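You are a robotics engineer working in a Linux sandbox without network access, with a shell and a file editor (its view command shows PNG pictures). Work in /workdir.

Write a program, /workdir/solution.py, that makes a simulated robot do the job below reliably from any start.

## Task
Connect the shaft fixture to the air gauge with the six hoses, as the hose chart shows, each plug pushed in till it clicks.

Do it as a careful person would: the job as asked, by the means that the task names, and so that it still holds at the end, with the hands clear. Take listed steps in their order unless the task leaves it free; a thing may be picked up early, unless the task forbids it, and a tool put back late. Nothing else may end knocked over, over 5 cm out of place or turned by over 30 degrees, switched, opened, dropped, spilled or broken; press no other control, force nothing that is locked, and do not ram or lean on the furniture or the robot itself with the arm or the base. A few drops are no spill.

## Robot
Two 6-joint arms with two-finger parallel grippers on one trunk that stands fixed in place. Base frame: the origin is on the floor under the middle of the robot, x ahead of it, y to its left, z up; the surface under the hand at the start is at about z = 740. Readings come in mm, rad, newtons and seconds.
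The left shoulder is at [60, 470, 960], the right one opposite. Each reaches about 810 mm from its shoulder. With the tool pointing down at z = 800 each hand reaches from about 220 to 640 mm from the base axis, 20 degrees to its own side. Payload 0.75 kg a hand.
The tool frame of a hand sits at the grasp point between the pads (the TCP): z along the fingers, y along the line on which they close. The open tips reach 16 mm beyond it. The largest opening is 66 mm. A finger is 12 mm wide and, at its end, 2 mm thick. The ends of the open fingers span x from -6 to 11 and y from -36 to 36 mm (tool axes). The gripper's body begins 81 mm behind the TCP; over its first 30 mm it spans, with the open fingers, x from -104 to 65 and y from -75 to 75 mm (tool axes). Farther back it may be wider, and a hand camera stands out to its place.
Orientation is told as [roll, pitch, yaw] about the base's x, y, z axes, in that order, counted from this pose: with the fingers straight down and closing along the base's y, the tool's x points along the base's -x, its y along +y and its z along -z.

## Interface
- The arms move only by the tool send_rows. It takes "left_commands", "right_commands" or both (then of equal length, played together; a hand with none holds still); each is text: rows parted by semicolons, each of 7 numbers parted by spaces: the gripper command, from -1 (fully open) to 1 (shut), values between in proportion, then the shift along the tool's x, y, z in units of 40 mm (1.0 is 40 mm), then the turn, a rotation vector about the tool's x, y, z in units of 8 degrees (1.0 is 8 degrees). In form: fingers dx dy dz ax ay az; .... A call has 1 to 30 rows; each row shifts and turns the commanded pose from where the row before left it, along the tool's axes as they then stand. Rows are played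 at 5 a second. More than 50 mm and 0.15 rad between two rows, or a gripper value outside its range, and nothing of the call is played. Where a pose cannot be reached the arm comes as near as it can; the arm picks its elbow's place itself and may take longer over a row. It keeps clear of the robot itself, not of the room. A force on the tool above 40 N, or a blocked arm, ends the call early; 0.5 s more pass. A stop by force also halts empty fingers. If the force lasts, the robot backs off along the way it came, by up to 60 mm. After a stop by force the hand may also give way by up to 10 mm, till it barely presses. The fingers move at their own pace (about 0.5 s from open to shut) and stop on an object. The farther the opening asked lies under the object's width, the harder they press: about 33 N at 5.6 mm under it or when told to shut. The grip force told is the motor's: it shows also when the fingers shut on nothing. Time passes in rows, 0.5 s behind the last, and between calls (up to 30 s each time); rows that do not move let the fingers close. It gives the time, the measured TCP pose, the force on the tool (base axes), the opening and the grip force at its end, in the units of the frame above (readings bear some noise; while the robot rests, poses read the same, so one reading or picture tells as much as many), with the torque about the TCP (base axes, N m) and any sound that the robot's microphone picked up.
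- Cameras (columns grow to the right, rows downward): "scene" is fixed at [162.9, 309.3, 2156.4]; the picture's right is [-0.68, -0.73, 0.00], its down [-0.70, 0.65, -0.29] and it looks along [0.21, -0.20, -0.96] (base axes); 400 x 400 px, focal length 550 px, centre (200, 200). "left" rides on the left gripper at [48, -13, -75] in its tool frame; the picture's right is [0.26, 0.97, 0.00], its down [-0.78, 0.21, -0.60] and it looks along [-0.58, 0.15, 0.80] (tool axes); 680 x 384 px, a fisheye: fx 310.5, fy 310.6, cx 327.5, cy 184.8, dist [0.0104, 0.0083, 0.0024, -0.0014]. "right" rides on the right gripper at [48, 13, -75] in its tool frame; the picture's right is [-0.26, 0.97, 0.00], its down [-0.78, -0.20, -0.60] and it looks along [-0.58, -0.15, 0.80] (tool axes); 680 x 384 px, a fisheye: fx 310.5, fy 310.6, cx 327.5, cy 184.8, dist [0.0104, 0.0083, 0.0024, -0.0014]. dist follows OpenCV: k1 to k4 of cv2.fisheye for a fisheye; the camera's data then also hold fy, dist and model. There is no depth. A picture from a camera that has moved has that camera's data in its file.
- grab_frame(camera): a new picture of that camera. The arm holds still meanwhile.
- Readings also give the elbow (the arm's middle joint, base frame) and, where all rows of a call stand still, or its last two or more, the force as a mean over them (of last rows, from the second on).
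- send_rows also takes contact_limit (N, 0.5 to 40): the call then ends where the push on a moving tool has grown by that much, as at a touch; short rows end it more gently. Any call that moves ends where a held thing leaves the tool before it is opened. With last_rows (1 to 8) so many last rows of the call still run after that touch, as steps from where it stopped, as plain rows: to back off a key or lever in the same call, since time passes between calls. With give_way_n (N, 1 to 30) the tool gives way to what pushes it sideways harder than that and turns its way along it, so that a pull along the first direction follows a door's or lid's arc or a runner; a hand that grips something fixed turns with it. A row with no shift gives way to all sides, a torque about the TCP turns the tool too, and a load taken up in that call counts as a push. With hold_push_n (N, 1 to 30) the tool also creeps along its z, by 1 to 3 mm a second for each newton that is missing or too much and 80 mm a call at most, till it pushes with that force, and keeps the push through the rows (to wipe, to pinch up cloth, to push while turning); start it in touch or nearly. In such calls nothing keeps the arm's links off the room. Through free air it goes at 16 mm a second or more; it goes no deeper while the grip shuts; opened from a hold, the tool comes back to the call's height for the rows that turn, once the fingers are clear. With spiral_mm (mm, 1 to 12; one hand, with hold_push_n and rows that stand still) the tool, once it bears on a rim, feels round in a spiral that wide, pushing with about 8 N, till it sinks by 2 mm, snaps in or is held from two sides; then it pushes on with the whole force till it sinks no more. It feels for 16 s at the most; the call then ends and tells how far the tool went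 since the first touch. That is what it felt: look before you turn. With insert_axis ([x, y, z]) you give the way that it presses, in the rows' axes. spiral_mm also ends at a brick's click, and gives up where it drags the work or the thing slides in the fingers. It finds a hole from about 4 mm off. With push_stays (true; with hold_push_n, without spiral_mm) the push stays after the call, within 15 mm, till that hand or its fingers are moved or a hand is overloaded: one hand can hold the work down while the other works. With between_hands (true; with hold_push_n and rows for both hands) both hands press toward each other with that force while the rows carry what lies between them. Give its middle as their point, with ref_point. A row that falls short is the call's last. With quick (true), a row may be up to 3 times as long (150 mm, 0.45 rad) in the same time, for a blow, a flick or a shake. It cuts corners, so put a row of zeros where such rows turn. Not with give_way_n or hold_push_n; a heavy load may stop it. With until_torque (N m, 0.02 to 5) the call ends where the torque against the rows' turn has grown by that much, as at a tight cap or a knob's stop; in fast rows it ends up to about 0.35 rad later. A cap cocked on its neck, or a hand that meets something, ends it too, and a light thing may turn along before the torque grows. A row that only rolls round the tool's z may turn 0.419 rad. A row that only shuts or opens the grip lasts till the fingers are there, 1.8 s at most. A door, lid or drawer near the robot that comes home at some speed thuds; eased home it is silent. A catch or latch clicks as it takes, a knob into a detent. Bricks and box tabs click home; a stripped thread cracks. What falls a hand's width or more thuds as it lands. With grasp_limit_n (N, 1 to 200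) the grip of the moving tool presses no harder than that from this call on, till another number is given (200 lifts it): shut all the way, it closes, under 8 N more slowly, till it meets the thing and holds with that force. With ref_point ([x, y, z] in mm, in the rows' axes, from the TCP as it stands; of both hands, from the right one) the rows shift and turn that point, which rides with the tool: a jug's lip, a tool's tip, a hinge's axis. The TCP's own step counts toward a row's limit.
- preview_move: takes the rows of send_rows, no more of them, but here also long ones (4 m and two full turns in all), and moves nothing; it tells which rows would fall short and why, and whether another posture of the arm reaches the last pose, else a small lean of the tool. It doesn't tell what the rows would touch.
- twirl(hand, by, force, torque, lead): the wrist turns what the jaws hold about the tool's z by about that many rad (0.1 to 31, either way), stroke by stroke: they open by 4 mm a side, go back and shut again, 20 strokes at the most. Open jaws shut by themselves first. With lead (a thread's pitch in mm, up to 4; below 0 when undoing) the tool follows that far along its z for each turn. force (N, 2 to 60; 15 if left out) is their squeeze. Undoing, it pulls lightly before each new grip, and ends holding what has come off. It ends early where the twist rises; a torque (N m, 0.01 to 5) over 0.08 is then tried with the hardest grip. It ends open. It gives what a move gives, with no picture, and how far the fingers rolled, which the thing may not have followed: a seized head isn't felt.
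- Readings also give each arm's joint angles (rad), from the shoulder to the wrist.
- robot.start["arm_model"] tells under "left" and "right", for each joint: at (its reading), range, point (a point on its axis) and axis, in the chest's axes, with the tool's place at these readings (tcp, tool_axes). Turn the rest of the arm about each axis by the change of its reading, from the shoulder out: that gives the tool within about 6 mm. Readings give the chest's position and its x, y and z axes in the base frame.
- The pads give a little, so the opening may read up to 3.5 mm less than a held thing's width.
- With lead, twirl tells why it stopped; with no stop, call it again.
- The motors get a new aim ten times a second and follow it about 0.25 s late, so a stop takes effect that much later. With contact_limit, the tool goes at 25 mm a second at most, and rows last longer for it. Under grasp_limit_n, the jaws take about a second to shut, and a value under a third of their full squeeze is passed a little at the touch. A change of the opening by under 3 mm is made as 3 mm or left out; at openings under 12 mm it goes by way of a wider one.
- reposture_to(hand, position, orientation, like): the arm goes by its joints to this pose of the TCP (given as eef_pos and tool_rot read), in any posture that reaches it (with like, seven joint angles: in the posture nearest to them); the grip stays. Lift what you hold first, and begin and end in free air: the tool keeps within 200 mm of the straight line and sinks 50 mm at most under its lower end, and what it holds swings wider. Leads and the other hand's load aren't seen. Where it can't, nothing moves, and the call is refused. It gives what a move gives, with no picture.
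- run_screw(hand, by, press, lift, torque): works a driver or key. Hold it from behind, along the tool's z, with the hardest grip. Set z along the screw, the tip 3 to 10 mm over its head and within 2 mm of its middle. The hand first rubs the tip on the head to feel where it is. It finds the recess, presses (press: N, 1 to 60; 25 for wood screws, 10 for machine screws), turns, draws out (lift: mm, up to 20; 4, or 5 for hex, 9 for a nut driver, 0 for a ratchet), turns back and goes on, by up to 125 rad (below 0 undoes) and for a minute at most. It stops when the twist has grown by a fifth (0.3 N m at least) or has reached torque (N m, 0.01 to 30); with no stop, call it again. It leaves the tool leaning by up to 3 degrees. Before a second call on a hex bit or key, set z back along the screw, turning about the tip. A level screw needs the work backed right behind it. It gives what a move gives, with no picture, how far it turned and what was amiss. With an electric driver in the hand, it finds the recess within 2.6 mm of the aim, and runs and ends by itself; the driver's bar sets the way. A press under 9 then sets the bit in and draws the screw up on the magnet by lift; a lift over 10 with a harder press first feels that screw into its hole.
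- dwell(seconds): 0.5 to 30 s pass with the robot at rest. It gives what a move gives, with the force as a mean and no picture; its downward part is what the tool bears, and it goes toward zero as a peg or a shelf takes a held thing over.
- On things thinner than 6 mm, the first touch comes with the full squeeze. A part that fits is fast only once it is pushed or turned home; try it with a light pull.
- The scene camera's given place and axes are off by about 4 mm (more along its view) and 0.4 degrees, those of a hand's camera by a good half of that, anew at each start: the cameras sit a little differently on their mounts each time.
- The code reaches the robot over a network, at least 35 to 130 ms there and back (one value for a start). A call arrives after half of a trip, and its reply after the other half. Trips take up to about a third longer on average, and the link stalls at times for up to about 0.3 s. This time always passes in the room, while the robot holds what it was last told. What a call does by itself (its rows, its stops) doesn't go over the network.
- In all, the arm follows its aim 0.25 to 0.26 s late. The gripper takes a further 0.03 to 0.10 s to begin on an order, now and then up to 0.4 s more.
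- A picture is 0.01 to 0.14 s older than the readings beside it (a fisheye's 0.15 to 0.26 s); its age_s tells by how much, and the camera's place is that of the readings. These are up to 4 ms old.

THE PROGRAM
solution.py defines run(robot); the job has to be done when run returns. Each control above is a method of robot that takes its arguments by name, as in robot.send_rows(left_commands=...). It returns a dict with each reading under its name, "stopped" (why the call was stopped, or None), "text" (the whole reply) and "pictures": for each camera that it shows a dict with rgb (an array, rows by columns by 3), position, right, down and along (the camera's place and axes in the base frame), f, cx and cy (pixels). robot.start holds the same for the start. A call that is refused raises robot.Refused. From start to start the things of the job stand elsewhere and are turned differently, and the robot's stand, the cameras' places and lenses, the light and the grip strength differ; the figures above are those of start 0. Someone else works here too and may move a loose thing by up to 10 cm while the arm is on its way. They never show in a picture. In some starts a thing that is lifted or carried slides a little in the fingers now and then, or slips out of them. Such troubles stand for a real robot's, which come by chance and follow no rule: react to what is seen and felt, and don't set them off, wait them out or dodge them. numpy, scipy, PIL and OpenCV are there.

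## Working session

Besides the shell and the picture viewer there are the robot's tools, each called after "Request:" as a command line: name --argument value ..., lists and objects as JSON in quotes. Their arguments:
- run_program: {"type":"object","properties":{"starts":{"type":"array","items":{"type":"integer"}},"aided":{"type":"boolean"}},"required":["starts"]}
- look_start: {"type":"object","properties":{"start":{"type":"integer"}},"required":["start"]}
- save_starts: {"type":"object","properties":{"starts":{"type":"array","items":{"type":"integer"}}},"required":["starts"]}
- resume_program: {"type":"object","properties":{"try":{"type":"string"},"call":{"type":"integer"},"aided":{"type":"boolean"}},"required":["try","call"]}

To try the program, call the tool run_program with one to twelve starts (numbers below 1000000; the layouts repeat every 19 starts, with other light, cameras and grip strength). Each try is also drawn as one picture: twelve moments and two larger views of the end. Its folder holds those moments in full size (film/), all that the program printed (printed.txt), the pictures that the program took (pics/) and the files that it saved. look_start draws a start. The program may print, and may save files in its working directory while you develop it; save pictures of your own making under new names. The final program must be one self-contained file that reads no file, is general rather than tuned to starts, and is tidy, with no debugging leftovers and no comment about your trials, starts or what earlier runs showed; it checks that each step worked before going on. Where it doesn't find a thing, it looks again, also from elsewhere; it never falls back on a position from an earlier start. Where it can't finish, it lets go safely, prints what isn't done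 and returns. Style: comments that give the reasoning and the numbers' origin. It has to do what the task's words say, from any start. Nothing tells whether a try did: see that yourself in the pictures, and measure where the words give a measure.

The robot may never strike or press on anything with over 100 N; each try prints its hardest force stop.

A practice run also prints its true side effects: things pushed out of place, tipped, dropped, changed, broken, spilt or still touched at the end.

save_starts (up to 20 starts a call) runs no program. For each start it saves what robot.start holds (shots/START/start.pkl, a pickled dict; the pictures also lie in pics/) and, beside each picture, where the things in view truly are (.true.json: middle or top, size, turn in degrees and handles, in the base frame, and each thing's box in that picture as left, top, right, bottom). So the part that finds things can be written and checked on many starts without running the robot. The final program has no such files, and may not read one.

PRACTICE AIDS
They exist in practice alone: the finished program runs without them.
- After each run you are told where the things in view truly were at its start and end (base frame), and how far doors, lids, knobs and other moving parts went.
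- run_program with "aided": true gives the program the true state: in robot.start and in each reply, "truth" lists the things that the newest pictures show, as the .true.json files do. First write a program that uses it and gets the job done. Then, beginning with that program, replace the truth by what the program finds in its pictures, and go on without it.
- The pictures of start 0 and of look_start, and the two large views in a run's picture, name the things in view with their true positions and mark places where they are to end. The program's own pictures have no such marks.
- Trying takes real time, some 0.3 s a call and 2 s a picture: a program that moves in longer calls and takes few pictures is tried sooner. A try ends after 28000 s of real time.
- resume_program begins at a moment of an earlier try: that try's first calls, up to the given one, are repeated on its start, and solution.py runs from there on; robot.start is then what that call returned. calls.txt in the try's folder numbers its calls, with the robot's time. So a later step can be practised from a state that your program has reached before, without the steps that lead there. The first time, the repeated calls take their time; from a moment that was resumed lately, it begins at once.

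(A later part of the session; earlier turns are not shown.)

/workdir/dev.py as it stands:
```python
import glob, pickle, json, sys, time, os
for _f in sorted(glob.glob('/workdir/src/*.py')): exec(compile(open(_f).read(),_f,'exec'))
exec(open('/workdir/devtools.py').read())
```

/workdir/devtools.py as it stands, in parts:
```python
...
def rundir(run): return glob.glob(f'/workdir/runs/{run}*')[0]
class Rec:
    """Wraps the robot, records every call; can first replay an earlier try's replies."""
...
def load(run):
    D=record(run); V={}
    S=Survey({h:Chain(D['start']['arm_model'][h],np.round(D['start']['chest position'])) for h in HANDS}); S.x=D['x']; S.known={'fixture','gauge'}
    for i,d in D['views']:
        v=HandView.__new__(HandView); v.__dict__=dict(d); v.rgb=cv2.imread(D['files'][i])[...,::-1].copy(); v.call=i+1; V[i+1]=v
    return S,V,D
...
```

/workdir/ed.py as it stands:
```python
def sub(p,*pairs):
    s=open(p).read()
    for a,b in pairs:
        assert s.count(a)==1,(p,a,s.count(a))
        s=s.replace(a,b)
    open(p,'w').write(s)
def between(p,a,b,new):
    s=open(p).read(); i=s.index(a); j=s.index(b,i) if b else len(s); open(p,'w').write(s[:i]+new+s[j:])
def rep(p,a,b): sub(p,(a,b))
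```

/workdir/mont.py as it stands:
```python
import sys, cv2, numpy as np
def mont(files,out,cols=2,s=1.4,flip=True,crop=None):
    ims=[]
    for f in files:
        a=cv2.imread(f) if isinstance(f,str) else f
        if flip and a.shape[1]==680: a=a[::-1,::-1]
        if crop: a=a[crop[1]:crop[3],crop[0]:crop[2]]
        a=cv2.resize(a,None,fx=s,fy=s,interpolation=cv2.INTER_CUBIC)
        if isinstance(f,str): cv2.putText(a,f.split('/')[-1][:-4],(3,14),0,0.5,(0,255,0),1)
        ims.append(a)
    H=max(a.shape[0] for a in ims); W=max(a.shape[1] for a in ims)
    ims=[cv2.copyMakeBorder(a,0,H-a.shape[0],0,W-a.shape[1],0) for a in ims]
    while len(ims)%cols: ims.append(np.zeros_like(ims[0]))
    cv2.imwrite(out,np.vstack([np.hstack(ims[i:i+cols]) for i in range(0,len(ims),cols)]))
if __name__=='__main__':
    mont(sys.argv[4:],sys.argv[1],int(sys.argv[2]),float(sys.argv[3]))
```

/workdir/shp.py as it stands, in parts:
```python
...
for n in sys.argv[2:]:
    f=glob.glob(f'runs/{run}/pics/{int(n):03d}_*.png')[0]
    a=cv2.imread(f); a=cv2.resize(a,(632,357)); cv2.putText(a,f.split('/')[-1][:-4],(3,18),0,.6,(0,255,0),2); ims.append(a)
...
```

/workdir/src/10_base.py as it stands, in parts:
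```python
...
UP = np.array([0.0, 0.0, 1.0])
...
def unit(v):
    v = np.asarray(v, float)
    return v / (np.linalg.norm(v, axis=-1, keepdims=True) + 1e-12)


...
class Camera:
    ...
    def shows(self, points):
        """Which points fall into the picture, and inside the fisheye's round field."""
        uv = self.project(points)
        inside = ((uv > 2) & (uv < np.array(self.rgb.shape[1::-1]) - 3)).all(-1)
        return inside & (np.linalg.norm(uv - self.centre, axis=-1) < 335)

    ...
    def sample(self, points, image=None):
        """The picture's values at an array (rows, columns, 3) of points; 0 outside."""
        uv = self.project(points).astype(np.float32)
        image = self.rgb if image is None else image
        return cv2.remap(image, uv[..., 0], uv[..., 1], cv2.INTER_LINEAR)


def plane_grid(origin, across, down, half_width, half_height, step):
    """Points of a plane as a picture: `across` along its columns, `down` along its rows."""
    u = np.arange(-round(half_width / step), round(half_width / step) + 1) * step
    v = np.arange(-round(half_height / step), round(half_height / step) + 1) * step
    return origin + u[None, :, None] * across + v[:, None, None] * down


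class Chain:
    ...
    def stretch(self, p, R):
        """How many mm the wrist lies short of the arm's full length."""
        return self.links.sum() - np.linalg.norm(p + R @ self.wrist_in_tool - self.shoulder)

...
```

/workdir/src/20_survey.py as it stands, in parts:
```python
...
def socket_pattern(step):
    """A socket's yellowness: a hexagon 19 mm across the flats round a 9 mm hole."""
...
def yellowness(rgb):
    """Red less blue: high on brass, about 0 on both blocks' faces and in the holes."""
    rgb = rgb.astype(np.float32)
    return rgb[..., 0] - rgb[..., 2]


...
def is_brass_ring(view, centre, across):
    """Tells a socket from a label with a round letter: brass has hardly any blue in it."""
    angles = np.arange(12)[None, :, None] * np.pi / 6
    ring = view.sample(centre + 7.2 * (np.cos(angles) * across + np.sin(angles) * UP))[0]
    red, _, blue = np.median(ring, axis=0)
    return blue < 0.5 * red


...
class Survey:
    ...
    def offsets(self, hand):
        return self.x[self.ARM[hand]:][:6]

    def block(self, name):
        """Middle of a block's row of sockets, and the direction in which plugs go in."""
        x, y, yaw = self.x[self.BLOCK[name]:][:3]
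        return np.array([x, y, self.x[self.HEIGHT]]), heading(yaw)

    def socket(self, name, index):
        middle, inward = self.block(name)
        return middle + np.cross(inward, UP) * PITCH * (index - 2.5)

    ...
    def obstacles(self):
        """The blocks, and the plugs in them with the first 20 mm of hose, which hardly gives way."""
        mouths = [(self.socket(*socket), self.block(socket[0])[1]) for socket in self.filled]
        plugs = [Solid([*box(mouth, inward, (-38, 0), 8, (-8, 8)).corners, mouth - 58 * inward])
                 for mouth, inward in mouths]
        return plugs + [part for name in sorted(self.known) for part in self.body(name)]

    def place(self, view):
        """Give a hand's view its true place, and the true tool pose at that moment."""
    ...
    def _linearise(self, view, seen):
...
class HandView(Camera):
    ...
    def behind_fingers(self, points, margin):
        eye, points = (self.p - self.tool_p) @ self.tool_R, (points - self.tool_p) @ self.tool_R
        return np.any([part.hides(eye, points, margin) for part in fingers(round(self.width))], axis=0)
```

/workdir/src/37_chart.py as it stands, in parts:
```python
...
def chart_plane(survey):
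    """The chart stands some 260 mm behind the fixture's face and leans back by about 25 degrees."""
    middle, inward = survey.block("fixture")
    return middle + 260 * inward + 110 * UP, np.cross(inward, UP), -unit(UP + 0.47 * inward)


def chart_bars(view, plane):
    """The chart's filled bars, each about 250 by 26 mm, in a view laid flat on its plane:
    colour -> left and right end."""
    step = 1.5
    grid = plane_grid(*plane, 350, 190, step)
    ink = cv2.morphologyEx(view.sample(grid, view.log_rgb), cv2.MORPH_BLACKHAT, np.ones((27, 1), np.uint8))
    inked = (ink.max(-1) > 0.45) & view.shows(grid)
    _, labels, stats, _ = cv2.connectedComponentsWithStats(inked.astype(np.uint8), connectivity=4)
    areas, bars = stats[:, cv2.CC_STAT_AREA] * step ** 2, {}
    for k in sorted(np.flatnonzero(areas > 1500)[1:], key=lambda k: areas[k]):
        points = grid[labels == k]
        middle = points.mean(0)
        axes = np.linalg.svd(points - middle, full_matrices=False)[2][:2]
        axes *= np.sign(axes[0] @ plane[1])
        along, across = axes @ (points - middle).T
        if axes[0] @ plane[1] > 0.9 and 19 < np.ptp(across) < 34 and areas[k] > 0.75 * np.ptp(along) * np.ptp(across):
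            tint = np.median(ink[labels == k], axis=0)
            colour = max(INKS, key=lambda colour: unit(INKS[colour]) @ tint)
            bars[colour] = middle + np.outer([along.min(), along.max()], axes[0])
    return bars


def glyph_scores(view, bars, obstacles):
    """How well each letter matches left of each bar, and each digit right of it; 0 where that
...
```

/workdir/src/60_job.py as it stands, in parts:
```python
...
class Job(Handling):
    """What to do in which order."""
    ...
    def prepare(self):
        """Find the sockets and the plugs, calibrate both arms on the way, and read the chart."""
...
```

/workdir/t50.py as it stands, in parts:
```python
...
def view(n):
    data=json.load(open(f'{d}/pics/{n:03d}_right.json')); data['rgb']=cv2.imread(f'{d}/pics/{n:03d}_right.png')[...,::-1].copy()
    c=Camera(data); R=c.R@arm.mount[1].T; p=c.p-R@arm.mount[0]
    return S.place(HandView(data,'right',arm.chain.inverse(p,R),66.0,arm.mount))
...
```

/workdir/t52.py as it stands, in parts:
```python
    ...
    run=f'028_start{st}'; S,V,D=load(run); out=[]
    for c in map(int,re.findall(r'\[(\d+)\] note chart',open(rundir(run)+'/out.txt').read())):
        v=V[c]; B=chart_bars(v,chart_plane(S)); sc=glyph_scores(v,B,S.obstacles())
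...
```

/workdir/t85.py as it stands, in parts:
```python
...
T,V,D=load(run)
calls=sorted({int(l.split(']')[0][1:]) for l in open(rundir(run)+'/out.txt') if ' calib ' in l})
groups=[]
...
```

View /workdir/v/a.png

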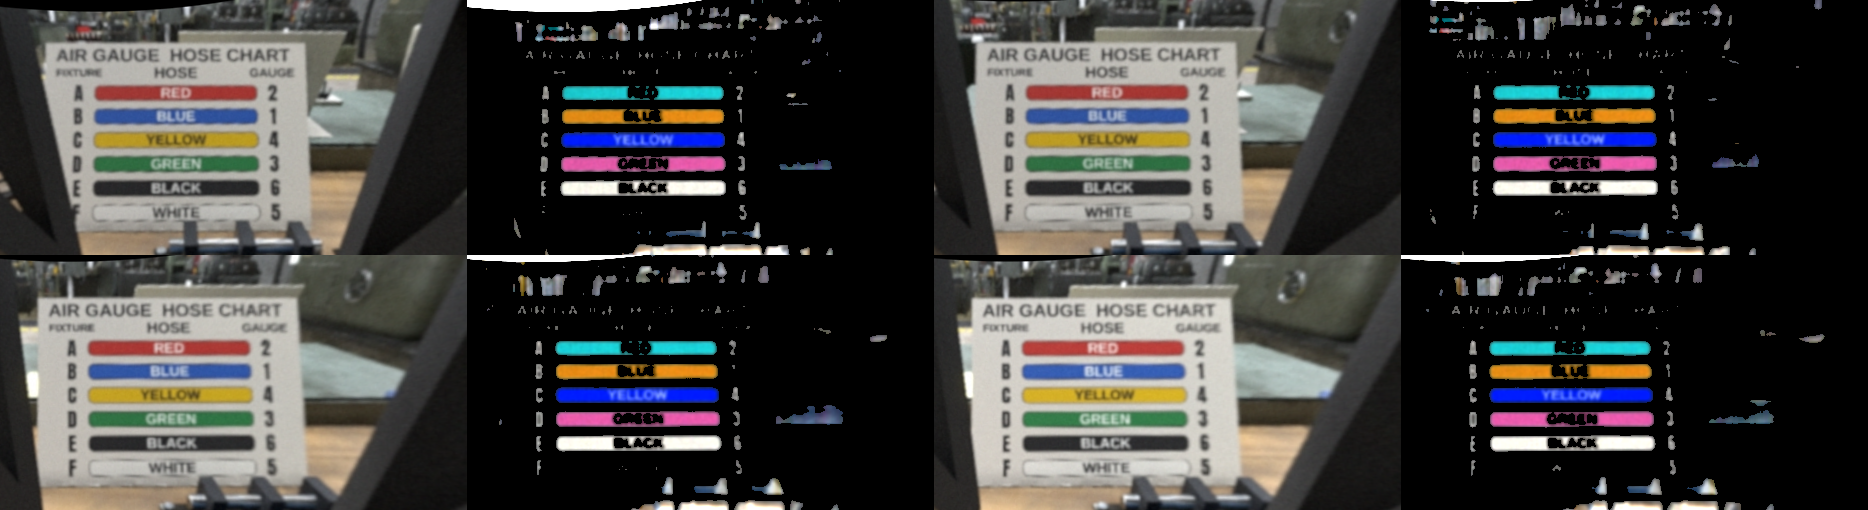

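```bash
cd /workdir && cat > t87.py <<'EOF'
from dev import *
import dev, inspect
src=open('src/37_chart.py').read()
views=[]
for run in sorted(os.listdir('runs')):
    if not os.path.isdir(f'runs/{run}/pics') or not os.path.exists(f'runs/{run}/out.txt'): continue
    S,V,D=load(run)
    for c in [int(l.split(']')[0][1:]) for l in open(rundir(run)+'/out.txt') if 'note chart' in l][1:2]: views.append((run,S,S.place(V[c])))
rng=np.random.default_rng(0)
def degrade(v,gamma,gain,blur,noise):
    w=copy.copy(v); a=255*(v.rgb/255.)**gamma*gain
    if blur: a=cv2.GaussianBlur(a,(0,0),blur)
    w.rgb=np.clip(a+rng.normal(size=a.shape)*noise,0,255).astype(np.uint8); return w
for k,thr in eval(sys.argv[1]):
    s=src
    if k:
        s=s.replace('view.sample(grid, view.log_rgb), cv2.MORPH_BLACKHAT',f'cv2.morphologyEx(view.sample(grid, view.log_rgb),cv2.MORPH_OPEN,np.ones((1,{k}),np.uint8)), cv2.MORPH_BLACKHAT').replace('ink.max(-1) > 0.45',f'ink.max(-1) > {thr}')
    exec(s,dev.__dict__); out=[]
    for deg in ((1,1,0,0),(0.8,1.1,0,0),(0.8,1.1,0.6,2),(1,1,0.9,2),(1.2,0.6,0.4,3),(1,1.4,0,0)):
        ok=wrong=0; leads=[]
        for run,S,v in views:
            w=degrade(v,*deg); sc=dev.glyph_scores(w,dev.chart_bars(w,chart_plane(S)),S.obstacles())
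            (a,x),(b,y)=map(best_order,sc); right=(a,b)==([0,1,2,3,4,5],[1,0,3,2,5,4])
            if min(x,y)>0.05: ok+=right; wrong+=not right; leads.append(min(x,y))
        out.append(f'{ok}/{wrong}/{min(leads,default=0):.2f}')
    print(k,thr,len(views),out)
EOF
python t87.py "[(1,0.45),(1,0.35),(7,0.45),(7,0.38),(7,0.3),(9,0.45),(9,0.38)]"
```

```text
1 0.45 20 ['18/0/0.62', '14/0/0.68', '8/0/0.74', '13/0/0.79', '20/0/0.66', '18/0/0.58']
1 0.35 20 ['20/0/0.63', '19/0/0.59', '17/0/0.67', '19/0/0.75', '20/0/0.65', '20/0/0.56']
7 0.45 20 ['20/0/0.62', '16/0/0.67', '14/0/0.75', '17/0/0.78', '20/0/0.64', '20/0/0.57']
7 0.38 20 ['20/0/0.66', '20/0/0.60', '20/0/0.71', '20/0/0.76', '20/0/0.70', '20/0/0.55']
7 0.3 20 ['20/0/0.66', '20/0/0.62', '20/0/0.69', '20/0/0.76', '19/0/0.69', '20/0/0.58']
9 0.45 20 ['20/0/0.61', '18/0/0.63', '15/0/0.72', '19/0/0.78', '20/0/0.67', '20/0/0.58']
9 0.38 20 ['20/0/0.66', '20/0/0.63', '20/0/0.71', '20/0/0.78', '20/0/0.68', '20/0/0.56']
```

```bash
cd /workdir && python - <<'EOF'
from ed import *
sub('src/37_chart.py',("""    colour -> left and right end.\"\"\"
""","""    colour -> left and right end. Their white lettering is wiped out first, lest it cut one in two.\"\"\"
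"""),("""    ink = cv2.morphologyEx(view.sample(grid, view.log_rgb), cv2.MORPH_BLACKHAT, np.ones((27, 1), np.uint8))
    inked = (ink.max(-1) > 0.45)""","""    flat = cv2.morphologyEx(view.sample(grid, view.log_rgb), cv2.MORPH_OPEN, np.ones((1, 9), np.uint8))
    ink = cv2.morphologyEx(flat, cv2.MORPH_BLACKHAT, np.ones((27, 1), np.uint8))
    inked = (ink.max(-1) > 0.35)"""))
EOF
python t87.py "[(0,0)]"; cat > t88.py <<'EOF'
from dev import *
for run in sys.argv[1:]:
    rec=Rec(None,run,56,'/dev/null'); job=Job(rec)
    try: job.prepare()
    except SystemExit as e: pass
    S=job.survey; print(run,np.degrees(S.offsets('left')),np.degrees(S.offsets('right')),S.x[6:9],S.x[18:21],S.x[24:])
    for v,seen in S.sightings:
        m=S._linearise(S.place(v),seen)[2]
        if np.sqrt(np.mean(m**2))>0.7: print('  ',v.hand,seen[0][0],[s[1] for s in seen],m, round(S.chains[v.hand].stretch(v.tool_p,v.tool_R)))
EOF
python t88.py 050_start314 050_start306; grep "calib " runs/050_start314/out.txt runs/050_start310/out.txt
```

```text
0 0 20 ['20/0/0.63', '20/0/0.61', '20/0/0.70', '20/0/0.76', '20/0/0.70', '20/0/0.56']
050_start314 [ 0.22  0.04  0.14 -1.88  1.15 -2.99] [ 1.18  0.29  0.08 -2.04 -1.77  4.73] [ 1.02  1.49 -4.3 ] [ 1.16  4.5  -0.  ] [ 533.55   31.78    0.01  536.7  -224.57    0.01  784.56]
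   right gauge [2, 3, 4, 5] [ 0.87 -1.63  0.6  -1.49  0.55 -1.46  0.52 -1.45] 186
   right gauge [3, 4, 5] [-2.32 -1.4  -1.   -1.62 -0.73 -1.44] 208
   right gauge [2, 3] [-0.41 -1.03 -0.21 -0.92] 197
   right fixture [2, 3, 4, 5] [ 0.34  1.52  0.24  1.45  0.09  1.53 -0.    1.56] 101
   right fixture [0, 3, 4, 5] [1.24 1.99 0.84 2.53 0.66 2.62 0.3  2.54] 69
050_start306 [ 1.82  0.13  0.13 -3.29  1.97  0.23] [-1.3  -0.14  0.59  2.47  4.5  -1.83] [-2.55 -0.25  0.3 ] [-0.67  0.81 -1.84] [ 521.13   23.85   -0.01  518.59 -232.62   -0.01  784.71]
   right gauge [0, 1, 2, 3, 4] [-1.36 -0.13 -1.25 -0.21 -1.31 -0.23 -1.23 -0.21 -1.14 -0.23] 259
   right gauge [2, 3, 4, 5] [ 0.87 -1.15  0.81 -0.99  0.67 -0.85  0.63 -0.75] 204
   right gauge [3, 4, 5] [-2.06  1.24 -0.26  0.91 -0.2   1.14] 226
   right gauge [2, 3] [-0.15 -1.37 -0.06 -1.43] 204
   right fixture [2, 3, 4, 5] [ 0.38  1.48  0.31  1.39  0.13  1.43 -0.02  1.35] 115
runs/050_start314/out.txt:[12] calib 5 [ 0.8 46.5]
runs/050_start314/out.txt:[14] calib 5 [609.1   0.8]
runs/050_start314/out.txt:[16] calib 4 [   0.4  956.6 3803.4]
runs/050_start314/out.txt:[18] calib 3 [   0.   929.  3793.6 8540.5]
runs/050_start314/out.txt:[20] calib 3 [    0.   1599.1  6184.3 12783.6]
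runs/050_start314/out.txt:[22] calib 2 [4713.  1260.3    0.  1175.2 4164.5]
runs/050_start314/out.txt:[37] calib 5 [29.2  1.2]
runs/050_start314/out.txt:[39] calib 6 [2.5]
runs/050_start314/out.txt:[41] calib 4 [4259.6 1075.5    1. ]
runs/050_start314/out.txt:[43] calib 3 [8590.9 3818.4  955.     0.7]
runs/050_start314/out.txt:[45] calib 3 [13512.5  6532.1  1698.7     0.6]
runs/050_start314/out.txt:[47] calib 2 [4065.6 1130.2    0.  1180.8 4373.3]
runs/050_start314/out.txt:[53] calib 4 [2890.3  811.5    3.7]
runs/050_start314/out.txt:[55] calib 3 [11594.4  5667.4  1489.8     5.2]
runs/050_start310/out.txt:[12] calib 5 [ 0.4 67.5]
runs/050_start310/out.txt:[14] calib 6 [1.]
runs/050_start310/out.txt:[16] calib 4 [   0.7  961.  3884.6]
runs/050_start310/out.txt:[18] calib 3 [   1.2  966.3 3908.6 8769.9]
runs/050_start310/out.txt:[20] calib 3 [    0.   1698.1  6643.5 13823.4]
runs/050_start310/out.txt:[22] calib 3 [6611.7 1711.8    0.  1551. ]
runs/050_start310/out.txt:[37] calib 5 [ 1.2 33. ]
runs/050_start310/out.txt:[39] calib 3 [  25.6  330.6 1390.7 3472.9]
runs/050_start310/out.txt:[41] calib 4 [3413.4  855.3    0. ]
runs/050_start310/out.txt:[41] calib 3 [  25.3  382.2 1670.4 4217.6]
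runs/050_start310/out.txt:[43] calib 3 [7796.8 3434.   864.4    1.2]
runs/050_start310/out.txt:[43] calib 3 [  25.   401.3 1757.9 4414.4]
runs/050_start310/out.txt:[45] calib 3 [13369.1  6459.8  1665.9     0. ]
runs/050_start310/out.txt:[45] calib 3 [  25.   408.7 1800.2 4535.6]
runs/050_start310/out.txt:[47] calib 2 [4019.5 1130.2    0.  1209.6 4546.5]
runs/050_start310/out.txt:[47] calib 3 [  25.   422.2 1873.1 4749.4]
runs/050_start310/out.txt:[53] calib 4 [2904.8  824.5    0.7]
runs/050_start310/out.txt:[55] calib 3 [11642.   5811.9  1553.8     0. ]
```

```bash
cd /workdir && cat > t89.py <<'EOF'
from dev import *
from mont import mont
ims=[]; allsc=[]
for run in sorted(os.listdir('runs')):
    if not os.path.isdir(f'runs/{run}/pics') or not os.path.exists(f'runs/{run}/out.txt'): continue
    S,V,D=load(run)
    for c in sorted({int(l.split(']')[0][1:]) for l in open(rundir(run)+'/out.txt') if ' calib ' in l}):
        view=S.place(V[c])
        for name in ('fixture','gauge'):
            inward=S.block(name)[1]; across=np.cross(inward,UP)
            for i in range(6):
                p=S.socket(name,i); rims=p+12*np.array([across,-across,UP,-UP])
                if not (view.shows(rims)&~view.behind_fingers(rims,1.0)).all() or np.linalg.norm(p-view.p)>320: continue
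                g=plane_grid(p,across,-UP,17,17,1.0)
                sc=cv2.matchTemplate(view.sample(g,yellowness(view.rgb)),socket_pattern(1.0),cv2.TM_CCOEFF_NORMED).max(); allsc.append(sc)
                if sc<0.8 or not is_brass_ring(view,p,across):
                    print(run,c,name,i,round(float(sc),2),is_brass_ring(view,p,across),round(unit(p-view.p)@inward,2))
                    ims.append(np.ascontiguousarray(view.sample(plane_grid(p,across,-UP,50,25,0.25))[...,::-1]))
print(len(allsc),np.percentile(allsc,[0,1,5,50]))
mont(ims,'v/a.png',4,1,flip=False)
EOF
python t89.py
```

```text
050_start310 39 gauge 3 0.72 True 0.77
1126 [0.72 0.89 0.91 0.95]
```

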